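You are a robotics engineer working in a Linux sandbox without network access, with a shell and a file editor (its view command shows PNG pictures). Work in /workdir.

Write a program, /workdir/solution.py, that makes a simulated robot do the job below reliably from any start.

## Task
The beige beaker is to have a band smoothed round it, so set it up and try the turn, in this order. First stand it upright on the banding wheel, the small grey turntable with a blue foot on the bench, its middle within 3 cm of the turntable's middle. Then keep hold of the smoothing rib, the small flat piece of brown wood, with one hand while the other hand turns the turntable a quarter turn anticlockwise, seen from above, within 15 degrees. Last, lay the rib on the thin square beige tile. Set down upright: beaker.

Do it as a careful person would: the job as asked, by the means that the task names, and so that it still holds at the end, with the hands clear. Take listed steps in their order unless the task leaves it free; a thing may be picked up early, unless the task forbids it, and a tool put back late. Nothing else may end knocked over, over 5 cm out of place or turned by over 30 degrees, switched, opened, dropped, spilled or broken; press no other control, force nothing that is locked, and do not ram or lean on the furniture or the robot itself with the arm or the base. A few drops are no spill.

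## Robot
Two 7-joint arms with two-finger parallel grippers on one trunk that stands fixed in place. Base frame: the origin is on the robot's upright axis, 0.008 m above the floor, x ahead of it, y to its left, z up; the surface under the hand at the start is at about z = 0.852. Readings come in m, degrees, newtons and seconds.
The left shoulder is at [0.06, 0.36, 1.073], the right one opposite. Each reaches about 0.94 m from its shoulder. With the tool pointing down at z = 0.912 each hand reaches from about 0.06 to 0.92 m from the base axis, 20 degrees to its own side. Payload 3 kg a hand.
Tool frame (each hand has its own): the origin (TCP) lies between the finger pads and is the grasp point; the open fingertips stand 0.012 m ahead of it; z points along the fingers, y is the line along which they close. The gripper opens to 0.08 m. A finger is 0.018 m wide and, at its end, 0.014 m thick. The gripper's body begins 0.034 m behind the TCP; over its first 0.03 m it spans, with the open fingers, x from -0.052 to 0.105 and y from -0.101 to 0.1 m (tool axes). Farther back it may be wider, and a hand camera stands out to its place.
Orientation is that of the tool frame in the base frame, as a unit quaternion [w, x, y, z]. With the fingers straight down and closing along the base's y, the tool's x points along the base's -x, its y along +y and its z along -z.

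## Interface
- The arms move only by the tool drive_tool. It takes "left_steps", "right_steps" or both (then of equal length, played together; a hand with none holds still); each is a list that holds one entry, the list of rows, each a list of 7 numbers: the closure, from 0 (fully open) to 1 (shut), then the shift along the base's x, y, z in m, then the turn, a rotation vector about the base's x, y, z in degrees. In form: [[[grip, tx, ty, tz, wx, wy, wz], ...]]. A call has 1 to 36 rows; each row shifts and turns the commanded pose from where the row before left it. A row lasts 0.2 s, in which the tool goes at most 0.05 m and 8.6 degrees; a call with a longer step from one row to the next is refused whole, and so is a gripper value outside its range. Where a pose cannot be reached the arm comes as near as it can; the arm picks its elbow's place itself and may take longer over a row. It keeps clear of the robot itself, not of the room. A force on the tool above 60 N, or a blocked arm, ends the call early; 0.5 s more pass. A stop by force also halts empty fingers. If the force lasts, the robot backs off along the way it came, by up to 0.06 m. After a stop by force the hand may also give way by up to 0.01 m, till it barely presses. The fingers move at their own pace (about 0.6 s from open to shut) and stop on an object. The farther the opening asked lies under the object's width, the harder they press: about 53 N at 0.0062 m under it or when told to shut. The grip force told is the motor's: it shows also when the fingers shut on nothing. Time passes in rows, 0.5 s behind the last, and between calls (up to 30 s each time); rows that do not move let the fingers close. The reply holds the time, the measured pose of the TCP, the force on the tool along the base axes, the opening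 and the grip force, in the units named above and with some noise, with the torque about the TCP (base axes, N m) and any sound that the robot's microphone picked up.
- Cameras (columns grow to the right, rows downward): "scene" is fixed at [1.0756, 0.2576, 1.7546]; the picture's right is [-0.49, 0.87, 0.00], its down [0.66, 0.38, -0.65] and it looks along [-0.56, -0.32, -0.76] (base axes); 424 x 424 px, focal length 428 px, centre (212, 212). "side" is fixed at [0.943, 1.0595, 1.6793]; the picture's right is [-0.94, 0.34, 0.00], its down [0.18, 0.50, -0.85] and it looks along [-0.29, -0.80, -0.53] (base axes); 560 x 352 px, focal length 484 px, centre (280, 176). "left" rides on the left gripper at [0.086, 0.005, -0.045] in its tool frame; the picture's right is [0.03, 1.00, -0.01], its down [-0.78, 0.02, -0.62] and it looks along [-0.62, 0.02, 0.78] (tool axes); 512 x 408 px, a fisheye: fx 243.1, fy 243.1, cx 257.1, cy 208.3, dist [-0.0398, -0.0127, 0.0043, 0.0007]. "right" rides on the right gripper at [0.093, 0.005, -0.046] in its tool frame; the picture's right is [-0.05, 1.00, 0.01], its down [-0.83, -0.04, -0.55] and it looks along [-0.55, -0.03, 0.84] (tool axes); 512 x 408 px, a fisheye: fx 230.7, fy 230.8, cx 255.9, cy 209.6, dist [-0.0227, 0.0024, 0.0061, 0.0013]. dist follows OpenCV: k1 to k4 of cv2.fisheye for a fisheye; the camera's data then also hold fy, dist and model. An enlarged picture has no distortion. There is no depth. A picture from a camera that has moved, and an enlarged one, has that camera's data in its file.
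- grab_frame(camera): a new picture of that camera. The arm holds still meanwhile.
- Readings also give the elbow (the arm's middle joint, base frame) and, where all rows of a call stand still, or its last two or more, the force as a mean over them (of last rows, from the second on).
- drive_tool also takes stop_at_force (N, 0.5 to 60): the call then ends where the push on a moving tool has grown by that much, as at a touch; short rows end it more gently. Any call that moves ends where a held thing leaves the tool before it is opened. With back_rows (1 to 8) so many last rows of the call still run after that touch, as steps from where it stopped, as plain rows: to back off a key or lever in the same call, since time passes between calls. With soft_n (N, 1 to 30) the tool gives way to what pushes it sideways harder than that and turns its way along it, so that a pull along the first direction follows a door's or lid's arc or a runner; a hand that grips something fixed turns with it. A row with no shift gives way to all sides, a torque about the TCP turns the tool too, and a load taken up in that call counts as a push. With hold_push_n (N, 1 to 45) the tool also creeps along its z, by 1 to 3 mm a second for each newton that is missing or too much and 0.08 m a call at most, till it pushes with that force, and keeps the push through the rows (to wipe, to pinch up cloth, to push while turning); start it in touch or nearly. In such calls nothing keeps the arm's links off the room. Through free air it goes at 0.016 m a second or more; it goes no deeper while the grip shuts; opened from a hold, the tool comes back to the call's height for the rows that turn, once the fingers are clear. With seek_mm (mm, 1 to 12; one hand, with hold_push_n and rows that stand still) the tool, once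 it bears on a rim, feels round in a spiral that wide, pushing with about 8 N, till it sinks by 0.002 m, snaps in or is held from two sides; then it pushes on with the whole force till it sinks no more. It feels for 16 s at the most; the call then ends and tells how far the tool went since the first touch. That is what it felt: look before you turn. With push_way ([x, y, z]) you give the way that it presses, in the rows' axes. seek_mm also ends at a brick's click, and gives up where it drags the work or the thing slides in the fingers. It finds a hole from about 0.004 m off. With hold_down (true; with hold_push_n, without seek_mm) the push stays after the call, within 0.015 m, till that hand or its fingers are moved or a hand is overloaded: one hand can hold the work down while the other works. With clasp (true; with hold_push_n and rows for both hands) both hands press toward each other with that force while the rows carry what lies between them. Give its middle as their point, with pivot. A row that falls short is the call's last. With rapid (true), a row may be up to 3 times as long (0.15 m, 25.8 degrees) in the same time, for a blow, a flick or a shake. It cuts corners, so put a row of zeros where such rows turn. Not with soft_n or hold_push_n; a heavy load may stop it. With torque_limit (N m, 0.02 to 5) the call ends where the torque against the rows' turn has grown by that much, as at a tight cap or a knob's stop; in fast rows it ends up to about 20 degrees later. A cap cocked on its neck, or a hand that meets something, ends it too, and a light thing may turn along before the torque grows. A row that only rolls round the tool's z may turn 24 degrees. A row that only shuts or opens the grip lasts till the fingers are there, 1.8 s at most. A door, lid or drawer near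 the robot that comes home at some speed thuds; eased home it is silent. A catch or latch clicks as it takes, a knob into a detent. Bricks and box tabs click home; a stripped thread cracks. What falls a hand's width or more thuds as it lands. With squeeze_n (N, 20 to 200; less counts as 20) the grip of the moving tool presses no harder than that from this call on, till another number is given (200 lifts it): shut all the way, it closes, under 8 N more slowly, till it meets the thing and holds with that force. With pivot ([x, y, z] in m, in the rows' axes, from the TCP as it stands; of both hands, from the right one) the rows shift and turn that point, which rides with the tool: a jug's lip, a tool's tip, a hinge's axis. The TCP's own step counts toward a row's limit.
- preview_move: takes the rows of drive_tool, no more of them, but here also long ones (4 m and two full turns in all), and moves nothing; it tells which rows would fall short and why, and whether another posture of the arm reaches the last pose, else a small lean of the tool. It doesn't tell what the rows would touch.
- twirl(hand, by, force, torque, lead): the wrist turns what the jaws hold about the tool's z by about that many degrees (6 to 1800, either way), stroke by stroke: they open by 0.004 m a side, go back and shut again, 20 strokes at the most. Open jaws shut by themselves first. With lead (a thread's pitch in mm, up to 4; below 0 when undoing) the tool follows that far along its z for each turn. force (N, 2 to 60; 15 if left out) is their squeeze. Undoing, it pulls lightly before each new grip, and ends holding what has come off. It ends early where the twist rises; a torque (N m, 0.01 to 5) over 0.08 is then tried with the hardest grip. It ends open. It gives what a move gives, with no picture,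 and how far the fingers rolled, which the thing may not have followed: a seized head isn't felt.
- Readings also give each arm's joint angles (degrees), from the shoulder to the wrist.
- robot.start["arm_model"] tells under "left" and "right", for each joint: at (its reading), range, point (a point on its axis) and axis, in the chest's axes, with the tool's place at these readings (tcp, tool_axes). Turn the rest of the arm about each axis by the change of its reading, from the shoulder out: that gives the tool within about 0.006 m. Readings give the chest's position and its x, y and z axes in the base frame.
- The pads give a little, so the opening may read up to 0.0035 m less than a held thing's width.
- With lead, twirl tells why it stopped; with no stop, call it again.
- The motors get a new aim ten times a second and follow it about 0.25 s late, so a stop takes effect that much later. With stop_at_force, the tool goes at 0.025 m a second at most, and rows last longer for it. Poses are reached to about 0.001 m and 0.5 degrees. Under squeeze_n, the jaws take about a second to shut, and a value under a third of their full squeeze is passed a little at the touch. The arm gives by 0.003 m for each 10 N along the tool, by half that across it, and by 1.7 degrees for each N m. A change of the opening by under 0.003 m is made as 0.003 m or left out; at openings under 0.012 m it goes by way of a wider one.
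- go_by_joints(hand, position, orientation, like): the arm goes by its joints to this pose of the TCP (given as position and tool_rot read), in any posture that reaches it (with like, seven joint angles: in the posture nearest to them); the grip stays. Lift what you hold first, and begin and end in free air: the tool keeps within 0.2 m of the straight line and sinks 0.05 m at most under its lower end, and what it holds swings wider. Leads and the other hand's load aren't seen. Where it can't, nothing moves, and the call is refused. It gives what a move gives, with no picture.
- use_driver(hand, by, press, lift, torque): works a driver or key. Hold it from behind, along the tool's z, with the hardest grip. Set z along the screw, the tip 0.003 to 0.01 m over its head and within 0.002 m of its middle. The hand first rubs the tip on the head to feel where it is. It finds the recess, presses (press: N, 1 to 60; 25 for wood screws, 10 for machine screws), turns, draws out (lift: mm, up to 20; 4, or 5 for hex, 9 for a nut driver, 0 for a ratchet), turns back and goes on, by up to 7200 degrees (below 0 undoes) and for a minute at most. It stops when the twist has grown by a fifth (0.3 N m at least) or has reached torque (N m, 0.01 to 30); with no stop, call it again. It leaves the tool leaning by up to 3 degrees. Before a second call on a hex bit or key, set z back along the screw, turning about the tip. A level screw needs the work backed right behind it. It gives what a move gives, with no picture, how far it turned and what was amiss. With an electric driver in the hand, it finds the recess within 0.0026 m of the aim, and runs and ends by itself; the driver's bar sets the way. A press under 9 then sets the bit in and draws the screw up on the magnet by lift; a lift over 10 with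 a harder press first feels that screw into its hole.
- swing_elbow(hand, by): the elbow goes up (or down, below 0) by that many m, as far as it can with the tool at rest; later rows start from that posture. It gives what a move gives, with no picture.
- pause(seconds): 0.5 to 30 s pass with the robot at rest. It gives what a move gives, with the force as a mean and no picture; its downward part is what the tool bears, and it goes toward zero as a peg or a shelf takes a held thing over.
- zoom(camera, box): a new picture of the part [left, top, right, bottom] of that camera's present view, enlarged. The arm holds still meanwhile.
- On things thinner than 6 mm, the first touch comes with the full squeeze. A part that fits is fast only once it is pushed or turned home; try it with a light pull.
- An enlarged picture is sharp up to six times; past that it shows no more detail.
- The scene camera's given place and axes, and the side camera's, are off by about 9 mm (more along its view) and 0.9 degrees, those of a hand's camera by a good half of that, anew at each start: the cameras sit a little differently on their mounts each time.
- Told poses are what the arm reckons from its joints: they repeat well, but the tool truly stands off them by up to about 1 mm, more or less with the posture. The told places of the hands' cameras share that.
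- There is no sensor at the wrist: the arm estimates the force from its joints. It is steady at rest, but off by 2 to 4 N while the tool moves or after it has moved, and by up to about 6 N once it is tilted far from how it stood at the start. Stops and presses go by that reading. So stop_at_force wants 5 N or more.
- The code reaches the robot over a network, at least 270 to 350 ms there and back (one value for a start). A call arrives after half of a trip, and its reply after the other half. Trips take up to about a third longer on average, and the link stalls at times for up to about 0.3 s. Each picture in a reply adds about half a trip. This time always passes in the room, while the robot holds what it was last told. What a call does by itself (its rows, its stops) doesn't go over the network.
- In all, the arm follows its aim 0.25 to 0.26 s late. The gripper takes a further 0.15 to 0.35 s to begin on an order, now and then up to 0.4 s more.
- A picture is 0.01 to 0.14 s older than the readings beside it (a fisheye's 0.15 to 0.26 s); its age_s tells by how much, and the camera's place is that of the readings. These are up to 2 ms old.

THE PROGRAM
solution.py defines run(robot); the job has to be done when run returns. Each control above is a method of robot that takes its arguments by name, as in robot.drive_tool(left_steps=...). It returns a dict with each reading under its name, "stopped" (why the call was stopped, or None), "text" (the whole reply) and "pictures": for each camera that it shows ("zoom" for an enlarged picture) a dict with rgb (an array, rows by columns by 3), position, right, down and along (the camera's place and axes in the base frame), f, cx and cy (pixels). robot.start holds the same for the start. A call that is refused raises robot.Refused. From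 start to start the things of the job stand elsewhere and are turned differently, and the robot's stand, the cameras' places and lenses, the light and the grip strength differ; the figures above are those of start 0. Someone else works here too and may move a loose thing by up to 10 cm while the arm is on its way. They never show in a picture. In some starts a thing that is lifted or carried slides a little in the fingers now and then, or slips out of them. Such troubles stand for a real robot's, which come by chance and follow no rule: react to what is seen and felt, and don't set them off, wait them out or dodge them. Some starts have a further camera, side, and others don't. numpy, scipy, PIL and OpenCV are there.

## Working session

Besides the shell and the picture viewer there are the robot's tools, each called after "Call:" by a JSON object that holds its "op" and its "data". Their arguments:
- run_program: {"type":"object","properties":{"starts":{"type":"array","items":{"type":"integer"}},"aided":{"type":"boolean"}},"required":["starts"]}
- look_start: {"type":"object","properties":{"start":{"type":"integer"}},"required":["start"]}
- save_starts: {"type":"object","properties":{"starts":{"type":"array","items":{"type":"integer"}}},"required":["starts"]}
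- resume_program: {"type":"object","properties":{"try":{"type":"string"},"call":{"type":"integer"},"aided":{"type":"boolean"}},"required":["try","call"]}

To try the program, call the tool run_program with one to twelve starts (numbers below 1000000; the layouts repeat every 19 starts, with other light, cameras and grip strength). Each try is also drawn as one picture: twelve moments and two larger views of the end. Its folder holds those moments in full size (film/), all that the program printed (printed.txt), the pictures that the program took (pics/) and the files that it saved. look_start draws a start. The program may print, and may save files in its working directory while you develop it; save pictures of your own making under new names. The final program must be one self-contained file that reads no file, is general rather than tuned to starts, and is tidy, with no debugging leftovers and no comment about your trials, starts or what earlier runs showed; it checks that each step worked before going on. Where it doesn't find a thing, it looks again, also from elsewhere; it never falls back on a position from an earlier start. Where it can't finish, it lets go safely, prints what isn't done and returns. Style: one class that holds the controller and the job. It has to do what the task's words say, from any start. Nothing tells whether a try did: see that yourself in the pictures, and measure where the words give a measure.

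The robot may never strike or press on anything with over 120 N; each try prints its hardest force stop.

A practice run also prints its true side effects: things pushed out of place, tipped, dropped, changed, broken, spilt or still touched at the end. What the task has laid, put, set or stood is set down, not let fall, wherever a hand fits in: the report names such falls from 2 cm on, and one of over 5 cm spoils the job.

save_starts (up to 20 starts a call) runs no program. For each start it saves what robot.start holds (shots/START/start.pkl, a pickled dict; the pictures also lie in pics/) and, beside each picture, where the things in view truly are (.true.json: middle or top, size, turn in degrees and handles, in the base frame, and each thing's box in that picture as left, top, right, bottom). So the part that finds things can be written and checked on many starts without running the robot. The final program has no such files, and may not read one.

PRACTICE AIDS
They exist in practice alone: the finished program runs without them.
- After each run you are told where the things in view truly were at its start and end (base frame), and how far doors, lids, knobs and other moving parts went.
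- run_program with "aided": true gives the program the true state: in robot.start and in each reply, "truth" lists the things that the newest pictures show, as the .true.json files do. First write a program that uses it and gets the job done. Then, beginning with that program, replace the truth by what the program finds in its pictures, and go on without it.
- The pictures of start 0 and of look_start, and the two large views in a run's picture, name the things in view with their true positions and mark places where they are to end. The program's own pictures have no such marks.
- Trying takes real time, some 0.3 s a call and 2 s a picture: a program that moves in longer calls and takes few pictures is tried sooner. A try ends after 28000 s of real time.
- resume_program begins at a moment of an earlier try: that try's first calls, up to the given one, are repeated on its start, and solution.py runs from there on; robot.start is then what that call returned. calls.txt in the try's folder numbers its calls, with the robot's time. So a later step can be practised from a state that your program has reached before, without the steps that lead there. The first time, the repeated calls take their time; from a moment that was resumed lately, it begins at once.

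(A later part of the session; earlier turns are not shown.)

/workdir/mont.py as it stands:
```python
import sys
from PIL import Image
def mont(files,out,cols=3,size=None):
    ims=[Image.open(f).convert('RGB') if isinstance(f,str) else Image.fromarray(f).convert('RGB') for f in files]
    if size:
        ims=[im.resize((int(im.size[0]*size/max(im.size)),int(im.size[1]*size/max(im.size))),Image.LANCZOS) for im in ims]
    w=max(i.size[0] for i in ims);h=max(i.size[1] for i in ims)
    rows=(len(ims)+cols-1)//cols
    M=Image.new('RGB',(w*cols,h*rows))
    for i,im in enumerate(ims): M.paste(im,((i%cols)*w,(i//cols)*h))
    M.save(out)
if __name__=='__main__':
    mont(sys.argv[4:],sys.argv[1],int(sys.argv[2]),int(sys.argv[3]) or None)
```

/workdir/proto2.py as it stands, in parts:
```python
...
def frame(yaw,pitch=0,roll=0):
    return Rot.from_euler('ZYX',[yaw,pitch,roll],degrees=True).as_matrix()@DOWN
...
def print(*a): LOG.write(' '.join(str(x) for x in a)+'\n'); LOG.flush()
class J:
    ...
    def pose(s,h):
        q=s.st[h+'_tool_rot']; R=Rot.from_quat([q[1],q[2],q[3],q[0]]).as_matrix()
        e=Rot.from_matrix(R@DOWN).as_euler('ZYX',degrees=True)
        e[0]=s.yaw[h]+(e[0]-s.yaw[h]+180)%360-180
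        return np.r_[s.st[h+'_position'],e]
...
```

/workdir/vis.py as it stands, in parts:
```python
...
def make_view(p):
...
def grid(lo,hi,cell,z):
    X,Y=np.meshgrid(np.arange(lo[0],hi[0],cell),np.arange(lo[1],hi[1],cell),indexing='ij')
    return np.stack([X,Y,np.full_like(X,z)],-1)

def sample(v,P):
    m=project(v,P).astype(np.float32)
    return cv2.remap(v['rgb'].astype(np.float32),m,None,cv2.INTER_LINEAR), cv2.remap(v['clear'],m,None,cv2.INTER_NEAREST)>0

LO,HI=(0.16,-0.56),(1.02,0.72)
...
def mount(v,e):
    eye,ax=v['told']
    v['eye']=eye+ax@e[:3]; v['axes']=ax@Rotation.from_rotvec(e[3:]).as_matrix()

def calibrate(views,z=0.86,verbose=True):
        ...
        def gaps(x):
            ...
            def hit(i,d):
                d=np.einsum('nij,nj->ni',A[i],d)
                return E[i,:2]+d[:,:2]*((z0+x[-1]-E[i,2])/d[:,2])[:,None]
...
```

```bash
cd /workdir; cat > t2.py <<'EOF'
import pickle,time,vis
from vis import *
from mont import mont
np.set_printoptions(suppress=True,precision=2,linewidth=200)
ims=[]
for s in [1,2,3,4,5,6,7,8,9,10,11,13]:
    P=pickle.load(open(f'runs/004_start{s}/pics.pkl','rb'))
    A=[make_view(p) for p in P]
    V=[v for v in A if v['tag'] in('start','survey')]
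    z,E=calibrate(V,verbose=False)
    for v in A: mount(v,E[v['cam']])
    pickle.dump((z,A),open(f'/tmp/cal{s}.pkl','wb'))
    T=V[-1]['truth']
    print(s,'z err mm',round(1000*(z-T['wooden rib']['foot_top_z'][0]),1))
    G=grid((0.3,-0.25),(0.85,0.5),0.01,z)
    res={}
    for v in V:
        def feat(P):
            r,ok=sample(v,P); r=np.log(r[ok]+8)
            return np.c_[r[:,0]-r[:,1],r[:,2]-r[:,1],r[:,1]]
        f=feat(G); m=np.median(f,0)
        res.setdefault('b10',[]).append(np.percentile(f,10,axis=0)-m);res.setdefault('b90',[]).append(np.percentile(f,90,axis=0)-m)
        for n,h,r in(('wooden rib',0.006,0.015),('large biscuit tile',0.011,0.035),('banding wheel top',0.063,0.06),('biscuit beaker',0.06,0.025)):
            c=np.array(T[n]['centre'][:2]); f=feat(grid(c-r,c+r,r/5,z+h))
            if len(f)>90: res.setdefault(n[-6:],[]).append(np.median(f,0)-m)
    print('  ',*[f'{k}{np.median(x,0)}' for k,x in res.items()])
    G=grid(LO,HI,0.003,z+0.006)
    S=[]
    for v in V:
        r,ok=sample(v,G); r=np.log(r+8); r-=np.median(r[50:230,100:350][ok[50:230,100:350]],0); r[~ok]=np.nan; S.append(r)
    M=np.nan_to_num(np.nanmedian(S,0))
    ims.append(np.clip(np.exp(M)*120,0,255).astype(np.uint8))
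mont(ims,'pics/a.png',4)
EOF
python3 t2.py 2>&1 | grep -v -i warn
```

```text
  M=np.nan_to_num(np.nanmedian(S,0))
1 z err mm 0.8
   b10[-0.05 -0.05 -0.21] b90[0.07 0.07 0.16] en rib[ 0.19 -0.19 -0.16] t tile[ 0.09 -0.    0.14] el top[-0.1   0.12  0.15] beaker[ 0.12 -0.05 -0.34]
2 z err mm 1.2
   b10[-0.06 -0.06 -0.22] b90[0.08 0.08 0.2 ] en rib[ 0.17 -0.17 -0.15] t tile[ 0.11 -0.03  0.24] el top[-0.08  0.11  0.19] beaker[ 0.13 -0.07 -0.35]
3 z err mm -2.5
   b10[-0.05 -0.05 -0.19] b90[0.07 0.07 0.13] en rib[ 0.19 -0.13 -0.12] t tile[ 0.12 -0.02  0.24] el top[-0.11  0.11  0.04] beaker[ 0.12 -0.03 -0.31]
4 z err mm 1.0
   b10[-0.06 -0.05 -0.23] b90[0.06 0.09 0.15] en rib[ 0.16 -0.2  -0.15] t tile[ 0.08 -0.    0.21] el top[-0.09  0.12  0.13] beaker[ 0.13 -0.06 -0.32]
5 z err mm 1.9
   b10[-0.05 -0.05 -0.19] b90[0.08 0.06 0.14] en rib[ 0.18 -0.17 -0.21] t tile[0.1  0.01 0.14] el top[-0.11  0.11  0.17] beaker[ 0.12 -0.04 -0.29]
6 z err mm 2.4
   b10[-0.04 -0.04 -0.2 ] b90[0.07 0.06 0.14] en rib[ 0.17 -0.16 -0.17] t tile[ 0.09 -0.01  0.19] el top[-0.08  0.13  0.11] beaker[ 0.17 -0.05 -0.75]
7 z err mm 0.2
   b10[-0.05 -0.05 -0.23] b90[0.05 0.07 0.2 ] en rib[ 0.17 -0.15 -0.13] t tile[ 0.08 -0.01  0.26] el top[-0.08  0.12  0.17] beaker[ 0.12 -0.05 -0.46]
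8 z err mm -0.2
   b10[-0.04 -0.07 -0.2 ] b90[0.07 0.08 0.16] en rib[ 0.19 -0.19 -0.13] t tile[ 0.12 -0.03  0.28] el top[-0.1   0.12  0.11] beaker[ 0.13 -0.06 -0.3 ]
9 z err mm 2.0
   b10[-0.08 -0.06 -0.22] b90[0.07 0.09 0.15] en rib[ 0.18 -0.17 -0.2 ] t tile[ 0.12 -0.02  0.18] el top[-0.11  0.11  0.07] beaker[ 0.16 -0.07 -0.37]
10 z err mm -0.7
   b10[-0.05 -0.05 -0.19] b90[0.07 0.08 0.19] en rib[ 0.19 -0.14 -0.14] t tile[ 0.1  -0.01  0.23] el top[-0.1   0.12  0.18] beaker[ 0.12 -0.03 -0.58]
11 z err mm 0.2
   b10[-0.03 -0.04 -0.2 ] b90[0.06 0.07 0.15] en rib[ 0.17 -0.14 -0.18] t tile[ 0.09 -0.01  0.19] el top[-0.08  0.1   0.07] beaker[ 0.15 -0.05 -0.59]
13 z err mm 1.5
   b10[-0.03 -0.06 -0.18] b90[0.07 0.07 0.19] en rib[ 0.21 -0.19 -0.1 ] t tile[ 0.1  -0.    0.27] el top[-0.07  0.14  0.18] beaker[ 0.15 -0.07 -0.31]
```

View /workdir/pics/a.png

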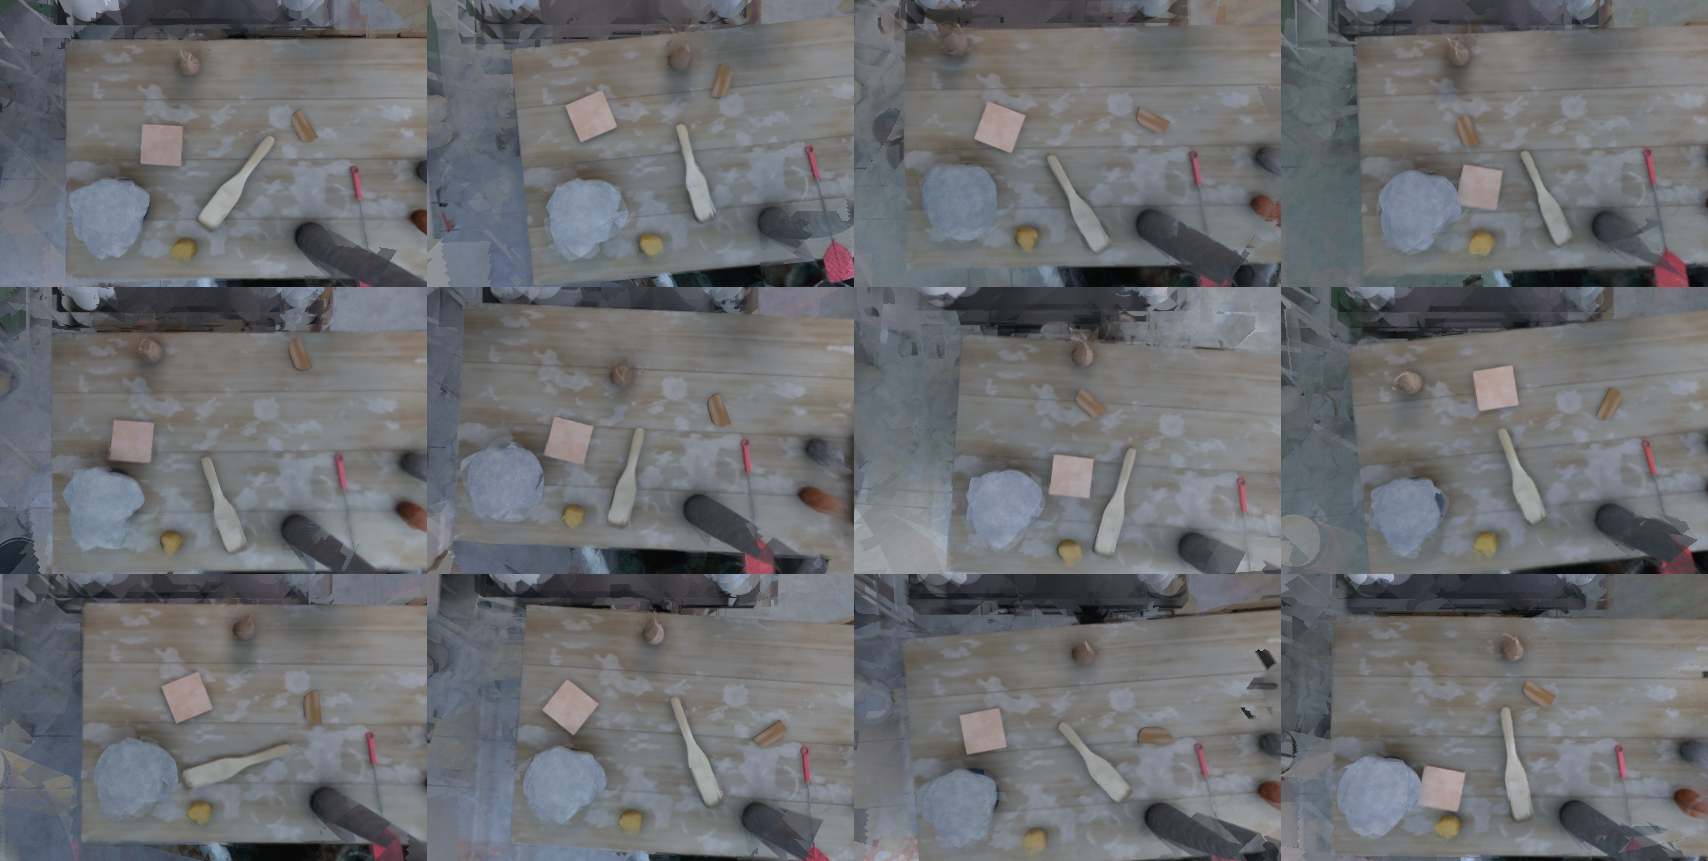

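```bash
cd /workdir; python3 -c "
import pickle,numpy as np,cv2
from mont import mont
P=pickle.load(open('runs/004_start8/pics.pkl','rb'))
Q=[p['rgb'] for p in P[-2:]]
P=pickle.load(open('runs/004_start5/pics.pkl','rb'))
Q+=[[p['rgb'] for p in P if p['tag']==t][-1] for t in('beaker','ribontile')]
def w(r):
    l=np.log(cv2.GaussianBlur(r.astype(np.float32),(0,0),0.8)+8); x=l[...,0]-1.5*l[...,1]+0.5*l[...,2]; x-=np.median(x[100:250,130:380]); return np.clip(100+x*900,0,255).astype(np.uint8)
mont(Q+[w(q) for q in Q],'pics/b.png',4,400)
"
```

```text
(no output)
```

View /workdir/pics/b.png

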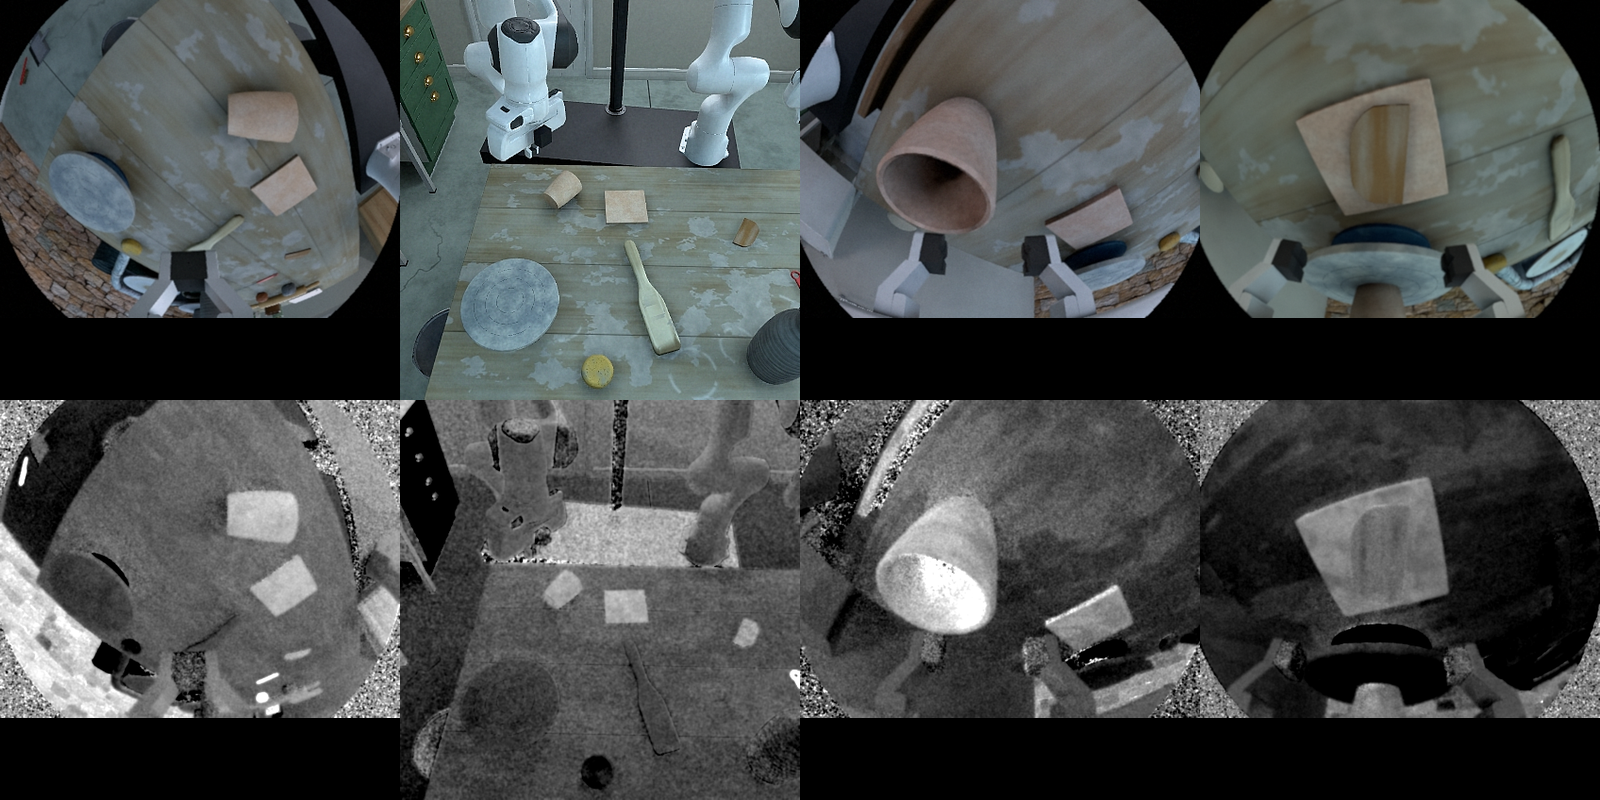

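```bash
cd /workdir; cat > t3.py <<'EOF'
import pickle
from vis import *
from mont import mont
np.set_printoptions(suppress=True,precision=4,linewidth=200)
ims=[];prof=[]
for s in [1,3,6,7,11,13]:
    z,A=pickle.load(open(f'/tmp/cal{s}.pkl','rb'))
    v=[v for v in A if v['tag']=='rib'][0]; T=v['truth']['wooden rib']
    G=grid((-.065,-.04),(.065,.04),0.0004,0)@Rotation.from_euler('z',T['yaw'],degrees=True).as_matrix().T+[*T['centre'][:2],z+0.006]
    r=np.clip(sample(v,G)[0]*1.3,0,255).astype(np.uint8)
    for k in range(-5,6):
        for l in (-2.5,-1.5,-.5,.5,1.5,2.5): cv2.circle(r,(int(100+l*25),int(162.5+k*25)),1,(0,0,255),-1)
    ims.append(r)
    rr=[]
    for v in A:
        if v['tag'] not in('start','survey','beaker'): continue
        c=np.array([*v['truth']['biscuit beaker']['centre'][:2],z]); d=c-v['eye']
        if np.hypot(*d[:2])<0.8*abs(d[2]): continue
        u=np.cross(d,[0,0,1]); u/=np.linalg.norm(u)
        hs=np.arange(0.005,0.095,0.01); ts=np.arange(-.055,.0551,.0005)
        P=c+hs[:,None,None]*[0,0,1]+ts[None,:,None]*u
        q,ok=sample(v,P)
        if not ok.all(): continue
        l=np.log(q+8); x=cv2.GaussianBlur(l[...,0]-1.5*l[...,1]+.5*l[...,2],(15,1),3); g=np.gradient(x,axis=1)
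        rr.append((ts[150+g[:,150:].argmin(1)]-ts[g[:,:70].argmax(1)])/2)
    prof+=rr
print(len(prof),np.median(prof,0))
mont(ims,'pics/a.png',6)
for s in range(20):
    d=pickle.load(open(f'shots/{s}/start.pkl','rb'))
    print([((np.array(d['pictures'][h]['position'])-d[h+'_position'])*[-1,1,-1]).round(3).tolist()+[round(np.degrees(np.arccos(-d['pictures'][h]['along'][2]))),d['pictures'][h]['f'],d['pictures'][h]['rgb'].shape[0]] for h in('left','right')]) if s%3==0 else 0
EOF
python3 t3.py
```

```text
17 [0.032  0.034  0.0348 0.037  0.0385 0.0393 0.039  0.0393 0.0395]
[[0.086, 0.005, -0.045, 38, 243.1, 408], [0.094, 0.004, -0.046, 33, 230.7, 408]]
[[0.093, -0.001, -0.044, 32, 243.4, 408], [0.095, -0.003, -0.047, 33, 224.2, 408]]
[[0.092, -0.004, -0.045, 37, 235.4, 408], [0.088, -0.005, -0.044, 39, 236.4, 408]]
[[0.093, -0.004, -0.049, 38, 224.3, 408], [0.093, 0.003, -0.047, 39, 233.0, 408]]
[[0.09, 0.003, -0.043, 30, 244.1, 408], [0.09, 0.001, -0.047, 38, 242.6, 408]]
[[0.088, 0.004, -0.046, 33, 244.0, 408], [0.093, -0.005, -0.045, 37, 241.8, 408]]
[[0.09, -0.002, -0.043, 29, 236.2, 408], [0.087, 0.003, -0.042, 36, 237.8, 408]]
```

View /workdir/pics/a.png

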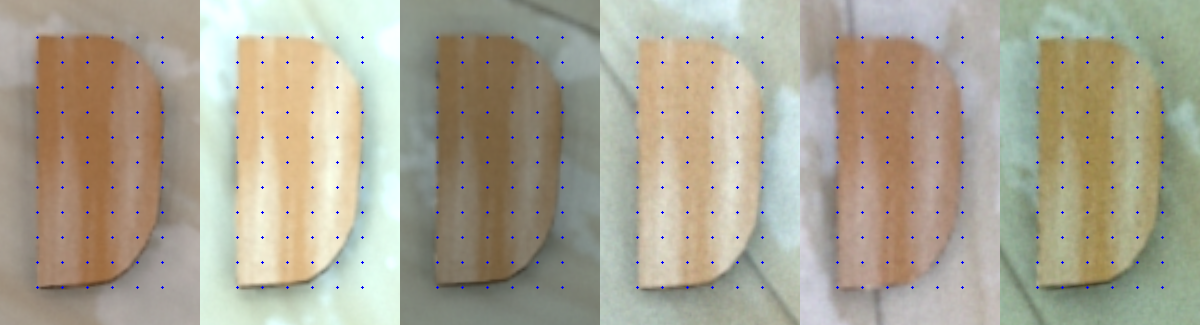

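```bash
mkdir -p /workdir/src; cd /workdir; cat > src/a_vision.py <<'EOF'
"""Stand the beaker on the banding wheel, give the wheel a quarter turn while the other
hand holds the rib, then lay the rib on the tile.

Lengths are in m, angles in degrees, places in the base frame.
A pose is [x, y, z, yaw, pitch, roll]; with all angles zero the fingers point down.
A view is a picture with its camera's place ("eye") and "axes".
A thing has a "kind", a middle ("at"), "axes", a "size" factor per axis and a "score",
the share of its outline that the pictures bear out.
"""
import itertools

import cv2
import numpy as np
from scipy.spatial.transform import Rotation

UP = np.array([0.0, 0.0, 1.0])
FINGERS_DOWN = np.diag([-1.0, 1.0, -1.0])
AREA = ((0.16, -0.56), (1.04, 0.72))
NOMINAL_BENCH = 0.86


# ---------------------------------------------------------------- geometry

def heading(angle):
    return np.array([np.cos(np.radians(angle)), np.sin(np.radians(angle)), 0.0])


def bearing(vector):
    return np.degrees(np.arctan2(vector[1], vector[0]))


def apart(a, b):
    """Distance seen from above."""
    return np.linalg.norm(np.asarray(a)[..., :2] - np.asarray(b)[..., :2], axis=-1)


def wrap(angle, around=0.0, period=360.0):
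    return around + (angle - around + period / 2) % period - period / 2


def turned(yaw, pitch=0.0, roll=0.0):
    return Rotation.from_euler("ZYX", [yaw, pitch, roll], degrees=True).as_matrix()


def tool_axes(pose):
    return turned(*pose[3:]) @ FINGERS_DOWN


def shifted(pose, shift):
    return np.r_[pose[:3] + shift, pose[3:]]


def grid(low, high, cell, z):
    x, y = np.meshgrid(*(np.arange(a, b, cell) for a, b in zip(low, high)), indexing="ij")
    return np.stack([x, y, np.full_like(x, z)], -1)


def block(low, high):
    """Points that fill a box."""
    ticks = [np.linspace(a, b, int(abs(b - a) / 0.025) + 2) for a, b in zip(low, high)]
    return np.array(list(itertools.product(*ticks)))


def lathe(*profile):
    return np.array([r * heading(a) + z * UP for r, z in profile for a in range(0, 360, 9)])


def slab(half_outline, thickness):
    return np.array([(side * x, y, face * thickness / 2)
                     for x, y in half_outline for side in (1, -1) for face in (1, -1)])


# ---------------------------------------------------------------- things

SHAPES = {
    "beaker": lathe((0.030, -0.0475), (0.0342, -0.0275), (0.038, 0.0), (0.039, 0.015),
                    (0.039, 0.0475)),
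    "wheel": lathe((0.11, -0.006), (0.11, 0.006)),
    "rib": slab([(0.05, -0.025), (0.0495, -0.002), (0.046, 0.009), (0.036, 0.019),
                 (0.023, 0.024)], 0.006),
    "tile": slab([(0.06, -0.06), (0.06, 0.06)], 0.011),
    "bottle": lathe((0.045, -0.13), (0.055, -0.07), (0.055, 0.02), (0.03, 0.13)),
}
WHEEL_HEIGHT = 0.063
BEAKER_TAPER = 5.0

# Weights on log red, green and blue. PINK is blind to the bench's own browns and greys.
PINK = np.array([1.0, -1.5, 0.5])
WARM = np.array([1.0, 0.0, -1.0])
LIGHT = np.array([0.0, 1.0, 0.0])
# Each tint is about 1 higher on its thing than around it.
TINTS = {
    "beaker": 9 * PINK,
    "wheel": -6 * PINK - 2.5 * WARM + 1.2 * LIGHT,
    "rib": 7 * PINK + WARM,
    "rib on tile": 2 * WARM - 1.5 * LIGHT,
    "tile": 7 * PINK + 1.2 * LIGHT,
    "bottle": -1.2 * LIGHT - 1.5 * WARM,
}


def make_thing(kind, at, axes=np.eye(3), size=np.ones(3)):
    return {"kind": kind, "at": np.array(at, float), "axes": axes, "size": size, "score": 0.0}


def corners(thing):
    return thing["at"] + SHAPES[thing["kind"]] * thing["size"] @ thing["axes"].T


def half_size(thing):
    return np.abs(SHAPES[thing["kind"]]).max(0) * thing["size"]


def top_of(thing):
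    return corners(thing)[:, 2].max()


def foot_of(thing):
    return corners(thing)[:, 2].min()


def lean_of(thing):
    return np.degrees(np.arccos(np.clip(thing["axes"][2, 2], -1, 1)))


# ---------------------------------------------------------------- cameras

def fisheye_radius(view, angle):
    return angle * (1 + sum(k * angle ** (2 * i + 2) for i, k in enumerate(view["dist"])))


def project(view, points):
    local = (points - view["eye"]) @ view["axes"]
    if view.get("model") == "fisheye":
        off = np.hypot(local[..., 0], local[..., 1]) + 1e-12
        scale = fisheye_radius(view, np.minimum(np.arctan2(off, local[..., 2]), 1.5)) / off
    else:
        scale = 1 / np.maximum(local[..., 2], 1e-3)
    focal = np.array([view["f"], view.get("fy", view["f"])])
    return local[..., :2] * scale[..., None] * focal + [view["cx"] - 0.5, view["cy"] - 0.5]


def rays(view, pixels):
    flat = (pixels + 0.5 - [view["cx"], view["cy"]]) / [view["f"], view.get("fy", view["f"])]
    off = np.linalg.norm(flat, axis=-1, keepdims=True) + 1e-12
    angle = np.arctan(off)
    if view.get("model") == "fisheye":
        for _ in range(8):
            angle = np.minimum(angle * off / fisheye_radius(view, angle), 1.5)
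    return np.concatenate([flat / off * np.sin(angle), np.cos(angle)], -1) @ view["axes"].T


def read(view, pixels):
    """Log colours at a 2-D array of pixels, and whether the sight is clear there."""
    pixels = pixels.astype(np.float32)
    return (cv2.remap(view["colour"], pixels, None, cv2.INTER_LINEAR),
            cv2.remap(view["clear"], pixels, None, cv2.INTER_NEAREST) > 0)


def from_above(view, plane, steepness):
    """The picture laid on a level grid, and where the camera sees that grid well."""
    colour, clear = read(view, project(view, plane))
    sight = view["eye"] - plane
    return colour, clear & (sight[..., 2] > steepness * np.linalg.norm(sight, axis=-1))


def smooth(image, weight, sigma):
    weight = weight.astype(np.float32)
    return (cv2.GaussianBlur(image.astype(np.float32) * weight, (0, 0), sigma)
            / (cv2.GaussianBlur(weight, (0, 0), sigma) + 1e-6))


def grain(colour, clear):
    """The fine pattern of a surface, without its shading."""
    light = colour[..., 1:].mean(-1)
    return np.clip(smooth(light, clear, 0.7) - smooth(light, clear, 5), -0.1, 0.1) * clear


def remount(view, error):
    """Correct a camera's told place by a shift and a turn in its own axes."""
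    axes = np.array([view["right"], view["down"], view["along"]], float).T
    view["eye"] = view["position"] + axes @ error[:3]
    view["axes"] = axes @ Rotation.from_rotvec(error[3:]).as_matrix()


def match_patches(views, height, reach, cell=0.003, half=13):
    """Pairs of views, with their rays in camera axes, that show one spot of the bench."""
    plane = grid(*AREA, cell, height)
    patterns, usable = [], []
    for view in views:
        colour, clear = from_above(view, plane, 0.5)
        patterns.append(np.pad(grain(colour, clear), half + reach))
        usable.append(cv2.erode(clear.astype(np.uint8), np.ones((2 * half + 1,) * 2),
                                borderValue=0) > 0)
    pairs = []
    span = 2 * (half + reach) + 1
    for a, b in itertools.combinations(range(len(views)), 2):
        for i, j in np.argwhere((usable[a] & usable[b])[::20, ::20]) * 20:
            patch = patterns[a][i:i + span, j:j + span][reach:-reach, reach:-reach]
            likeness = cv2.matchTemplate(patterns[b][i:i + span, j:j + span], patch,
                                         cv2.TM_CCOEFF_NORMED)
            k, m = np.unravel_index(likeness.argmax(), likeness.shape)
            if likeness[k, m] < 0.7 or min(k, m) == 0 or max(k, m) == 2 * reach:
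                continue
            before, after = likeness[[k - 1, k], [m, m - 1]], likeness[[k + 1, k], [m, m + 1]]
            sharpness = 2 * likeness[k, m] - before - after
            if sharpness.min() < 0.04:
                continue
            shift = (np.array([k, m]) - reach + (after - before) / 2 / sharpness) * cell
            pairs.append((a, b, (plane[i, j] - views[a]["eye"]) @ views[a]["axes"],
                          (plane[i, j] + [*shift, 0] - views[b]["eye"]) @ views[b]["axes"]))
    return pairs


def calibrate(views):
    """The bench's height and the cameras' mounting errors that make the views agree."""
    cameras = sorted({view["camera"] for view in views})
    doubt = np.r_[np.concatenate([np.repeat((0.004, 0.007) if name in ("left", "right")
                                            else (0.009, 0.013), 3) for name in cameras]), 0.02]

    def unpack(guess):
        errors = dict(zip(cameras, (guess * doubt)[:-1].reshape(-1, 6)))
        for view in views:
            remount(view, errors[view["camera"]])
        return NOMINAL_BENCH + guess[-1] * doubt[-1], errors

    def gaps(guess, a, b, rays_a, rays_b):
        height = unpack(guess)[0]
        eyes, axes = (np.array([view[key] for view in views]) for key in ("eye", "axes"))
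        spots = []
        for index, local in ((a, rays_a), (b, rays_b)):
            ray = np.einsum("nij,nj->ni", axes[index], local)
            spots.append(eyes[index, :2] + ray[:, :2] * (height - eyes[index, 2:]) / ray[:, 2:])
        return spots[0] - spots[1]

    guess = np.zeros(len(doubt))
    unit = np.eye(len(doubt))
    for reach, spreads in ((14, (0.012, 0.008, 0.005, 0.003, 0.002)),
                           (3, (0.0015, 0.001, 0.0007, 0.0007, 0.0007))):
        pairs = match_patches(views, unpack(guess)[0], reach)
        if len(pairs) < 60:
            return None
        pairs = [np.array(column) for column in zip(*pairs)]
        for spread in spreads:
            gap = gaps(guess, *pairs)
            slope = np.stack([(gaps(guess + 0.01 * e, *pairs) - gap).ravel() / 0.01
                              for e in unit], 1)
            weight = np.repeat(1 / (1 + (gap ** 2).sum(1) / spread ** 2) ** 2, 2)
            weighted = slope.T * weight * 0.1 / spread ** 2
            guess -= np.linalg.solve(weighted @ slope + unit, weighted @ gap.ravel() + guess)
    if np.median(np.linalg.norm(gaps(guess, *pairs), axis=1)) > 0.002:
        return None
    return unpack(guess)


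# ---------------------------------------------------------------- finding things

def silhouette(view, thing, count=48):
    """Points along a thing's outline in a view, their pixels and outward directions."""
    points = corners(thing)
    ahead = thing["at"] - view["eye"]
    across = np.cross(view["axes"][:, 1], ahead)
    basis = np.array([across, np.cross(ahead, across), ahead])
    local = (points - view["eye"]) @ (basis.T / np.linalg.norm(basis, axis=1))
    flat = (local[:, :2] / np.maximum(local[:, 2:], 0.01)).astype(np.float32)
    hull = cv2.convexHull(flat, returnPoints=False)[:, 0]
    loop = np.r_[hull, hull[0]]
    way = np.r_[0, np.linalg.norm(np.diff(flat[loop], axis=0), axis=1).cumsum()]
    marks = (np.arange(count) + np.array([[0.5], [0.4], [0.6]])) / count * way[-1]
    rim = np.stack([np.interp(marks, way, column) for column in points[loop].T], -1)
    pixels, behind, beyond = project(view, rim)
    outward = (beyond - behind)[:, ::-1] * [1, -1]
    return rim[0], pixels, outward / (np.linalg.norm(outward, axis=1, keepdims=True) + 1e-9)


def screened(view, screens):
    """A copy of a view in which what lies behind these things counts as hidden."""
    clear = view["clear"].copy()
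    for thing in screens:
        if (thing["at"] - view["eye"]) @ view["axes"][:, 2] > 0.02:
            outline = silhouette(view, thing)[1].round().astype(np.int32)
            cv2.fillPoly(clear, [outline], 0)
            cv2.polylines(clear, [outline], True, 0, 5)
    return dict(view, clear=clear)


def find_edges(view, thing, tint, reach):
    """Look across the outline for steps in the tint.

    Gives, for each outline point in sight, how far out the step lies (m), its strength
    (0 to 1), its uncertainty (m), and how the point moves outward with the thing's
    shift, turn, width and height.
    """
    rim, pixels, outward = silhouette(view, thing)
    gain = ((project(view, rim + 1e-4 * np.eye(3)[:, None]) - pixels) * outward).sum(-1).T / 1e-4
    density = np.linalg.norm(gain, axis=1) + 1e-6
    stride = np.maximum(reach * density, 5) / 12
    along = stride[:, None] * np.arange(-12, 13)
    colour, clear = read(view, pixels[:, None] + along[..., None] * outward[:, None])
    seen = clear[:, 8:17].all(1)
    if seen.sum() < 12:
        return None
    level = colour @ tint
    inner, outer = (level[seen, part][clear[seen, part]] for part in (slice(9), slice(16, 25)))
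    inside, outside = np.percentile(inner, 55), np.percentile(outer, 45)
    level = np.clip((level - outside) / max(inside - outside, 0.4), 0, 1)
    window = np.array([[1, 1, 1, 0.5, 0, -0.5, -1, -1, -1]]) / 3.5
    whole = cv2.erode(clear.astype(np.uint8), np.ones(window.shape))
    step = (cv2.filter2D(level, -1, window) * whole)[:, 3:-3]
    best = 1 + (step * (1 - 0.3 * np.linspace(-1, 1, 19) ** 2))[:, 1:-1].argmax(1)
    before, strength, after = (step[np.arange(len(step)), best + k] for k in (-1, 0, 1))
    between = np.clip((after - before) / 2 / np.maximum(2 * strength - before - after, 1e-3),
                      -1, 1)
    offset = (best - 9 + between) * stride / density
    normal, arm = gain / density[:, None], rim - thing["at"]
    stretch = (normal @ thing["axes"]) * (arm @ thing["axes"])
    slope = np.c_[normal, np.cross(arm, normal), stretch[:, :2].sum(1), stretch[:, 2]]
    noise = np.hypot(0.0008, 0.6 / density)
    return offset[seen], np.maximum(strength[seen], 0), noise[seen], slope[seen]


def fit(views, thing, tint, shift=(0.05, 0.05, 0), turn=(0, 0, 30), stretch=(0, 0),
        reaches=(0.026, 0.026, 0.02, 0.014, 0.009, 0.006, 0.006)):
    """Move a thing, about as far as allowed, till its outline lies on the edges seen."""
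    thing = dict(thing, score=0.0)
    freedom = np.r_[shift, np.radians(turn), stretch]
    used = np.zeros(len(freedom))
    for reach in reaches:
        edges = [e for e in (find_edges(view, thing, tint, reach) for view in views) if e]
        if not edges:
            return dict(thing, score=0.0)
        offset, strength, noise, slope = (np.concatenate(column) for column in zip(*edges))
        slope = slope * freedom
        change = np.zeros(len(freedom))
        for spread in (reach, reach / 2, reach / 4):
            miss = offset - slope @ change
            weighted = slope.T * strength ** 3 / noise ** 2 / (1 + (miss / spread) ** 2) ** 2 / 4
            change = np.linalg.solve(weighted @ slope + np.eye(len(freedom)),
                                     weighted @ offset - used)
        agrees = (np.abs(offset - slope @ change) < 1.8 * noise) & (strength > 0.3)
        used += change
        change *= freedom
        thing.update(at=thing["at"] + change[:3],
                     axes=Rotation.from_rotvec(change[3:6]).as_matrix() @ thing["axes"],
                     size=np.clip(thing["size"] * (1 + change[[6, 6, 7]]), 0.85, 1.15),
                     score=agrees.sum() / max(len(agrees), 24))
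    return thing


def likely_spots(views, kind, tint, height, count, cell=0.005):
    """Places at this height, with a yaw each, where a patch of the tint has a kind's shape."""
    plane = grid(*AREA, cell, height)
    total, weight = np.zeros(plane.shape[:2]), np.zeros(plane.shape[:2])
    for view in views:
        colour, clear = from_above(view, plane, 0.3)
        if clear.any():
            level = colour @ tint
            total += np.clip(level - np.median(level[clear]), 0, 1) * clear
            weight += clear
    level = (total / np.maximum(weight, 1)).astype(np.float32)
    yaws = {"rib": range(0, 180, 20), "tile": range(0, 90, 15)}.get(kind, [0])
    responses = []
    for yaw in yaws:
        outline = (SHAPES[kind] @ turned(yaw).T)[:, :2] / cell + 30
        shape = np.zeros((61, 61), np.float32)
        cv2.fillConvexPoly(shape, cv2.convexHull(outline.round().astype(np.int32)), 1)
        ring = cv2.dilate(shape, np.ones((9, 9))) - shape
        responses.append(cv2.filter2D(level, -1, shape / shape.sum() - 0.8 * ring / ring.sum(),
                                      borderType=cv2.BORDER_CONSTANT))
    response, best_yaw = np.max(responses, 0), np.argmax(responses, 0)
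    spots = []
    while len(spots) < count and response.max() > 0.12:
        peak = np.unravel_index(response.argmax(), response.shape)
        spots.append((plane[peak], yaws[best_yaw[peak]]))
        response[apart(plane, plane[peak]) < 0.05] = 0
    return spots


def wheel_pattern(views, wheel):
    """The mottling of the wheel's top by radius (rows) and degree round it (columns)."""
    circle = np.array([heading(angle) for angle in range(-20, 380)])
    radii = np.linspace(0.35, 0.93, 36) * half_size(wheel)[0]
    plane = np.r_[wheel["at"][:2], top_of(wheel)] + radii[:, None, None] * circle
    total = weight = 0
    for view in views:
        colour, clear = from_above(view, plane, 0.5)
        pattern, clear = grain(colour, clear)[:, 20:-20], clear[:, 20:-20]
        rings = pattern.sum(1, keepdims=True) / np.maximum(clear.sum(1, keepdims=True), 1)
        total = total + (pattern - rings) * clear
        weight = weight + clear
    return total / np.maximum(weight, 1), weight > 0


def turn_between(before, after):
    """How far anticlockwise one wheel pattern lies from another; None if unclear."""
    def by_turn(a, b):
        return np.fft.irfft((np.fft.rfft(a).conj() * np.fft.rfft(b)).sum(0))

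    (old, old_seen), (new, new_seen) = before, after
    power = by_turn(old ** 2, new_seen) * by_turn(old_seen, new ** 2)
    likeness = by_turn(old, new) / np.sqrt(np.maximum(power, 1e-9))
    likeness[by_turn(old_seen, new_seen) < 0.15 * old.size] = 0
    best = int(likeness.argmax())
    rival = likeness[np.abs(wrap(np.arange(360) - best)) > 8].max()
    return wrap(best) if likeness[best] > max(0.25, 1.5 * rival) else None
EOF
cat > t4.py <<'EOF'
import pickle,time,sys
sys.path.insert(0,'src')
from a_vision import *
import vis
np.set_printoptions(suppress=True,precision=2,linewidth=220)
NAME={'beaker':'biscuit beaker','wheel':'banding wheel top','rib':'wooden rib','tile':'large biscuit tile','bottle':'slim clay bottle'}
def mk(p):
    v=vis.make_view(p); v['camera']=p['cam']; v['colour']=np.log(cv2.GaussianBlur(p['rgb'].astype(np.float32),(0,0),0.7)+8); return v
for s in [1,2,3,4,5,6,7,8,9,10,11,13]:
    A=[mk(p) for p in pickle.load(open(f'runs/004_start{s}/pics.pkl','rb'))]
    V=[v for v in A if v['tag'] in('start','survey')]
    t0=time.time(); z,E=calibrate(V); t1=time.time()
    for v in A: remount(v,E[v['cam']])
    pickle.dump((z,A),open(f'/tmp/cal{s}.pkl','wb'))
    T=V[-1]['truth']
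    out=[]
    for k in NAME:
        h=z+(0.057 if k=='wheel' else SHAPES[k][:,2].max())
        R=[]
        for p,yaw in likely_spots(V,k,TINTS[k],h,4):
            for f in ((0,180) if k=='rib' else (0,)):
                R.append(fit(V,make_thing(k,p,turned(yaw+f)),TINTS[k],shift=(.05,.05,.005*(k=='wheel')),stretch=(0.04,0.04*(k=='beaker'))))
        R.sort(key=lambda t:-t['score']); b=R[0]
        riv=max([r['score'] for r in R if apart(r['at'],b['at'])>0.02]+[0])
        e=(b['at']-T[NAME[k]]['centre'])*1000 if NAME[k] in T else np.zeros(3)
        out.append(f"{k} {b['score']:.2f}/{riv:.2f} e{np.hypot(*e[:2]):.1f}"+(f" z{e[2]:.1f}" if k=='wheel' else '')+f" s{b['size'][0]:.2f}"+(f",{b['size'][2]:.2f}" if k=='beaker' else ''))
    print(s,f"z{1000*(z-T['wooden rib']['foot_top_z'][0]):.1f} t{t1-t0:.1f},{time.time()-t1:.1f}",*out,sep=' | ')
EOF
python3 t4.py
```

```text
1 | z0.5 t1.3,1.2 | beaker 0.73/0.44 e2.5 s1.01,1.02 | wheel 0.69/0.00 e1.8 z2.9 s0.99 | rib 0.97/0.48 e1.3 s1.00 | tile 0.90/0.36 e0.9 s0.98 | bottle 0.62/0.10 e1.1 s0.98
2 | z1.2 t1.2,1.0 | beaker 0.67/0.27 e1.9 s1.01,1.01 | wheel 0.70/0.04 e1.5 z3.3 s0.99 | rib 0.95/0.51 e2.8 s1.01 | tile 0.82/0.32 e2.0 s0.99 | bottle 0.17/0.16 e180.4 s1.01
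3 | z-1.3 t1.2,1.2 | beaker 0.85/0.44 e3.1 s1.01,1.01 | wheel 0.74/0.00 e2.0 z2.8 s0.99 | rib 0.94/0.46 e1.8 s1.01 | tile 0.88/0.21 e1.2 s0.99 | bottle 0.12/0.10 e220.2 s1.00
4 | z1.1 t1.3,1.0 | beaker 0.33/0.19 e985.6 s1.00,1.00 | wheel 0.76/0.00 e0.6 z3.7 s0.99 | rib 0.93/0.37 e0.6 s1.01 | tile 0.82/0.33 e1.3 s0.98 | bottle 0.61/0.08 e0.5 s0.99
5 | z2.1 t1.2,1.1 | beaker 0.54/0.37 e3.6 s1.04,1.02 | wheel 0.73/0.00 e2.0 z4.7 s1.00 | rib 0.97/0.45 e1.3 s1.00 | tile 0.89/0.35 e1.7 s0.99 | bottle 0.10/0.06 e793.4 s1.00
6 | z2.4 t1.2,1.1 | beaker 0.97/0.35 e0.6 s1.00,1.00 | wheel 0.71/0.00 e0.6 z6.3 s0.99 | rib 0.97/0.32 e2.0 s1.00 | tile 0.86/0.27 e1.0 s0.98 | bottle 0.13/0.13 e678.7 s1.00
7 | z-0.1 t1.3,1.1 | beaker 0.81/0.23 e2.2 s1.02,1.00 | wheel 0.76/0.01 e1.3 z3.1 s0.99 | rib 0.96/0.32 e0.7 s1.00 | tile 0.82/0.35 e0.3 s0.98 | bottle 0.65/0.08 e1.8 s0.99
8 | z-0.1 t1.3,1.1 | beaker 0.90/0.35 e1.1 s1.01,1.02 | wheel 0.72/0.00 e1.6 z3.5 s0.99 | rib 0.95/0.42 e2.8 s1.00 | tile 0.83/0.30 e1.5 s0.99 | bottle 0.18/0.11 e212.9 s1.00
9 | z1.8 t1.3,1.2 | beaker 0.66/0.22 e0.9 s1.01,1.00 | wheel 0.75/0.00 e2.3 z3.4 s0.99 | rib 0.96/0.38 e0.7 s1.02 | tile 0.89/0.24 e0.5 s0.99 | bottle 0.20/0.11 e204.7 s1.00
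10 | z-1.1 t1.3,1.1 | beaker 0.70/0.29 e4.1 s1.05,1.02 | wheel 0.72/0.00 e1.1 z2.6 s0.99 | rib 0.99/0.50 e2.5 s1.01 | tile 0.93/0.30 e1.5 s0.99 | bottle 0.67/0.21 e2.9 s1.00
11 | z0.1 t1.2,1.1 | beaker 0.88/0.51 e0.5 s1.01,1.01 | wheel 0.68/0.00 e1.7 z4.1 s0.99 | rib 0.51/0.48 e171.1 s1.04 | tile 0.90/0.32 e0.4 s0.99 | bottle 0.60/0.08 e0.4 s0.97
13 | z1.2 t1.2,1.1 | beaker 0.92/0.33 e0.6 s1.00,1.01 | wheel 0.68/0.00 e1.0 z3.5 s0.99 | rib 0.97/0.48 e0.9 s1.00 | tile 0.71/0.32 e1.1 s0.98 | bottle 0.60/0.08 e0.5 s0.98
```

```bash
cd /workdir; cat > t5.py <<'EOF'
import pickle,sys
sys.path.insert(0,'src')
from a_vision import *
from mont import mont
np.set_printoptions(suppress=True,precision=2,linewidth=220)
ims=[];tt=[]
F=np.array([PINK,WARM,LIGHT]).T
for s in [4,5]:
    z,A=pickle.load(open(f'/tmp/cal{s}.pkl','rb'))
    V=[v for v in A if v['tag'] in('start','survey')]
    b=make_thing('beaker',V[-1]['truth']['biscuit beaker']['centre'])
    for v in V:
        px=silhouette(v,b)[1]; c=px.mean(0)
        if not find_edges(v,b,TINTS['beaker'],0.006): continue
        M=np.array([[2,0,90-2*c[0]],[0,2,90-2*c[1]]])
        r=cv2.warpAffine(v['rgb'],M,(180,180)); l=v['colour']@TINTS['beaker']; l-=np.median(l[150:250,150:350])
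        l=cv2.warpAffine(np.clip(80+l*100,0,255).astype(np.uint8),M,(180,180))
        for p in px[::2]: cv2.circle(r,tuple((90+2*(p-c)).round().astype(int)),0,(0,255,0),-1)
        ims.append(np.vstack([r,np.dstack([l]*3)]))
for s in [1,2,3,4,5,6,7,8,9,10,11,13]:
    z,A=pickle.load(open(f'/tmp/cal{s}.pkl','rb'))
    o=[]
    for v in A[4:6]:
        c,k=from_above(v,grid((.35,-.25),(.85,.5),.01,z),.3); m=np.median(c[k],0)
        c,k=from_above(v,grid((.0,-.2),(.12,.2),.01,.74),.3); o.append((np.median(c[k],0)-m)@F); o.append(np.exp(m).round())
    print(s,*o)
mont(ims[:9],'pics/a.png',9)
EOF
python3 t5.py
```

```text
1 [ 0.04 -0.21 -1.09] [127. 118. 107.] [ 0.06 -0.13 -0.6 ] [127. 130. 122.]
2 [ 0.05 -0.04 -0.82] [143. 147. 139.] [ 0.06 -0.01 -0.38] [142. 145. 130.]
3 [ 0.07 -0.07 -0.89] [156. 170. 158.] [ 0.08 -0.01 -0.46] [151. 153. 136.]
4 [ 0.05 -0.16 -0.94] [122. 125. 113.] [ 0.07 -0.1  -0.43] [130. 132. 136.]
5 [ 0.07 -0.18 -1.2 ] [116. 124. 114.] [ 0.07 -0.11 -0.73] [123. 128. 131.]
6 [ 0.03 -0.16 -1.19] [106. 110. 103.] [ 0.04 -0.14 -0.65] [123. 134. 130.]
7 [-0.   -0.18 -1.1 ] [162. 171. 162.] [ 0.05 -0.14 -0.66] [150. 158. 144.]
8 [ 0.06 -0.16 -0.95] [132. 132. 124.] [ 0.07 -0.12 -0.55] [111. 118. 117.]
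9 [ 0.08 -0.13 -1.02] [138. 141. 130.] [ 0.08 -0.05 -0.49] [115. 121. 125.]
10 [ 0.06 -0.1  -1.09] [128. 120. 115.] [ 0.08 -0.08 -0.63] [133. 137. 132.]
11 [ 0.03 -0.16 -1.03] [148. 143. 139.] [ 0.07 -0.14 -0.73] [139. 157. 144.]
13 [ 0.04 -0.24 -1.12] [129. 145. 126.] [-0.01 -0.2  -0.71] [108. 109. 104.]
```

View /workdir/pics/a.png

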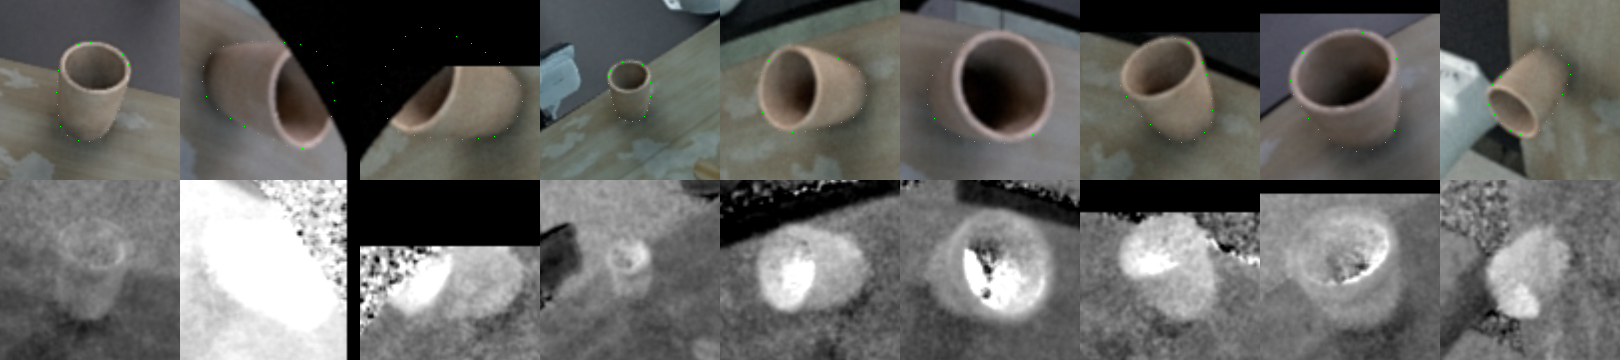

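```bash
cd /workdir; cat > t6.py <<'EOF'
import pickle,sys
sys.path.insert(0,'src')
from a_vision import *
np.set_printoptions(suppress=True,precision=2,linewidth=220)
F=np.array([PINK,WARM,LIGHT]).T
for s in [1,3,4,5,9,10]:
    z,A=pickle.load(open(f'/tmp/cal{s}.pkl','rb'))
    for cam in('left','right'):
        R=[];C=[]
        for v in A:
            if v['cam']!=cam or v['tag'] not in('start','survey'): continue
            G=grid((.3,-.3),(.9,.6),.01,z); c,k=from_above(v,G,.3)
            R.append(np.linalg.norm(project(v,G)[k]-[256,204],axis=1)); C.append((c[k]-np.median(c[k],0))@F)
        R=np.concatenate(R);C=np.concatenate(C)
        print(s,cam,*np.array([np.median(C[(R>a)&(R<b)],0) for a,b in((0,70),(70,120),(120,160),(160,200),(200,225),(225,250))]).T)
EOF
python3 t6.py
```

```text
1 left [-0.01 -0.01 -0.    0.01  0.01  0.  ] [-0.02 -0.03 -0.01  0.02  0.02  0.  ] [ 0.01  0.    0.   -0.01 -0.02  0.  ]
1 right [ 0.  0.  0.  0. -0.  0.] [-0.    0.   -0.01  0.   -0.02 -0.01] [-0.03 -0.01  0.   -0.01  0.01  0.04]
3 left [-0.01 -0.01 -0.    0.01  0.01 -0.  ] [-0.03 -0.03 -0.03  0.02  0.04  0.  ] [ 0.01  0.01 -0.    0.01 -0.03 -0.04]
3 right [0.   0.   0.01 0.01 0.   0.01] [-0.01 -0.01 -0.01  0.01 -0.02 -0.01] [ 0.    0.    0.01 -0.01 -0.02  0.02]
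4 left [-0.   -0.01 -0.    0.    0.01  0.02] [-0.01 -0.02 -0.02  0.    0.01  0.04] [ 0.01 -0.    0.01 -0.01 -0.   -0.03]
4 right [ 0.   -0.    0.    0.01  0.   -0.  ] [-0.   -0.01 -0.    0.01  0.   -0.04] [ 0.01 -0.02  0.01  0.   -0.   -0.  ]
5 left [-0.01 -0.01 -0.    0.    0.01  0.01] [-0.03 -0.02 -0.01  0.02  0.04  0.03] [ 0.03  0.02  0.   -0.03 -0.01 -0.07]
5 right [-0.   -0.01 -0.    0.   -0.01 -0.01] [-0.01 -0.01 -0.01  0.01 -0.02 -0.  ] [ 0.   -0.01  0.   -0.01  0.02  0.04]
9 left [-0.01 -0.01  0.01  0.01  0.01  0.02] [-0.02 -0.02 -0.    0.02  0.03  0.04] [ 0.02 -0.    0.   -0.01 -0.   -0.02]
9 right [-0.01 -0.    0.01  0.01  0.   -0.  ] [-0.03 -0.01  0.03  0.02 -0.02 -0.02] [ 0.01  0.    0.01 -0.01 -0.01  0.01]
10 left [-0.01 -0.01 -0.    0.01  0.01 -0.01] [-0.01 -0.02 -0.01  0.04  0.02 -0.05] [ 0.01  0.    0.02 -0.03 -0.03 -0.06]
10 right [0.01 0.   0.   0.01 0.   0.  ] [ 0.01 -0.01 -0.01  0.01 -0.   -0.02] [-0.01 -0.   -0.03 -0.    0.01  0.04]
```

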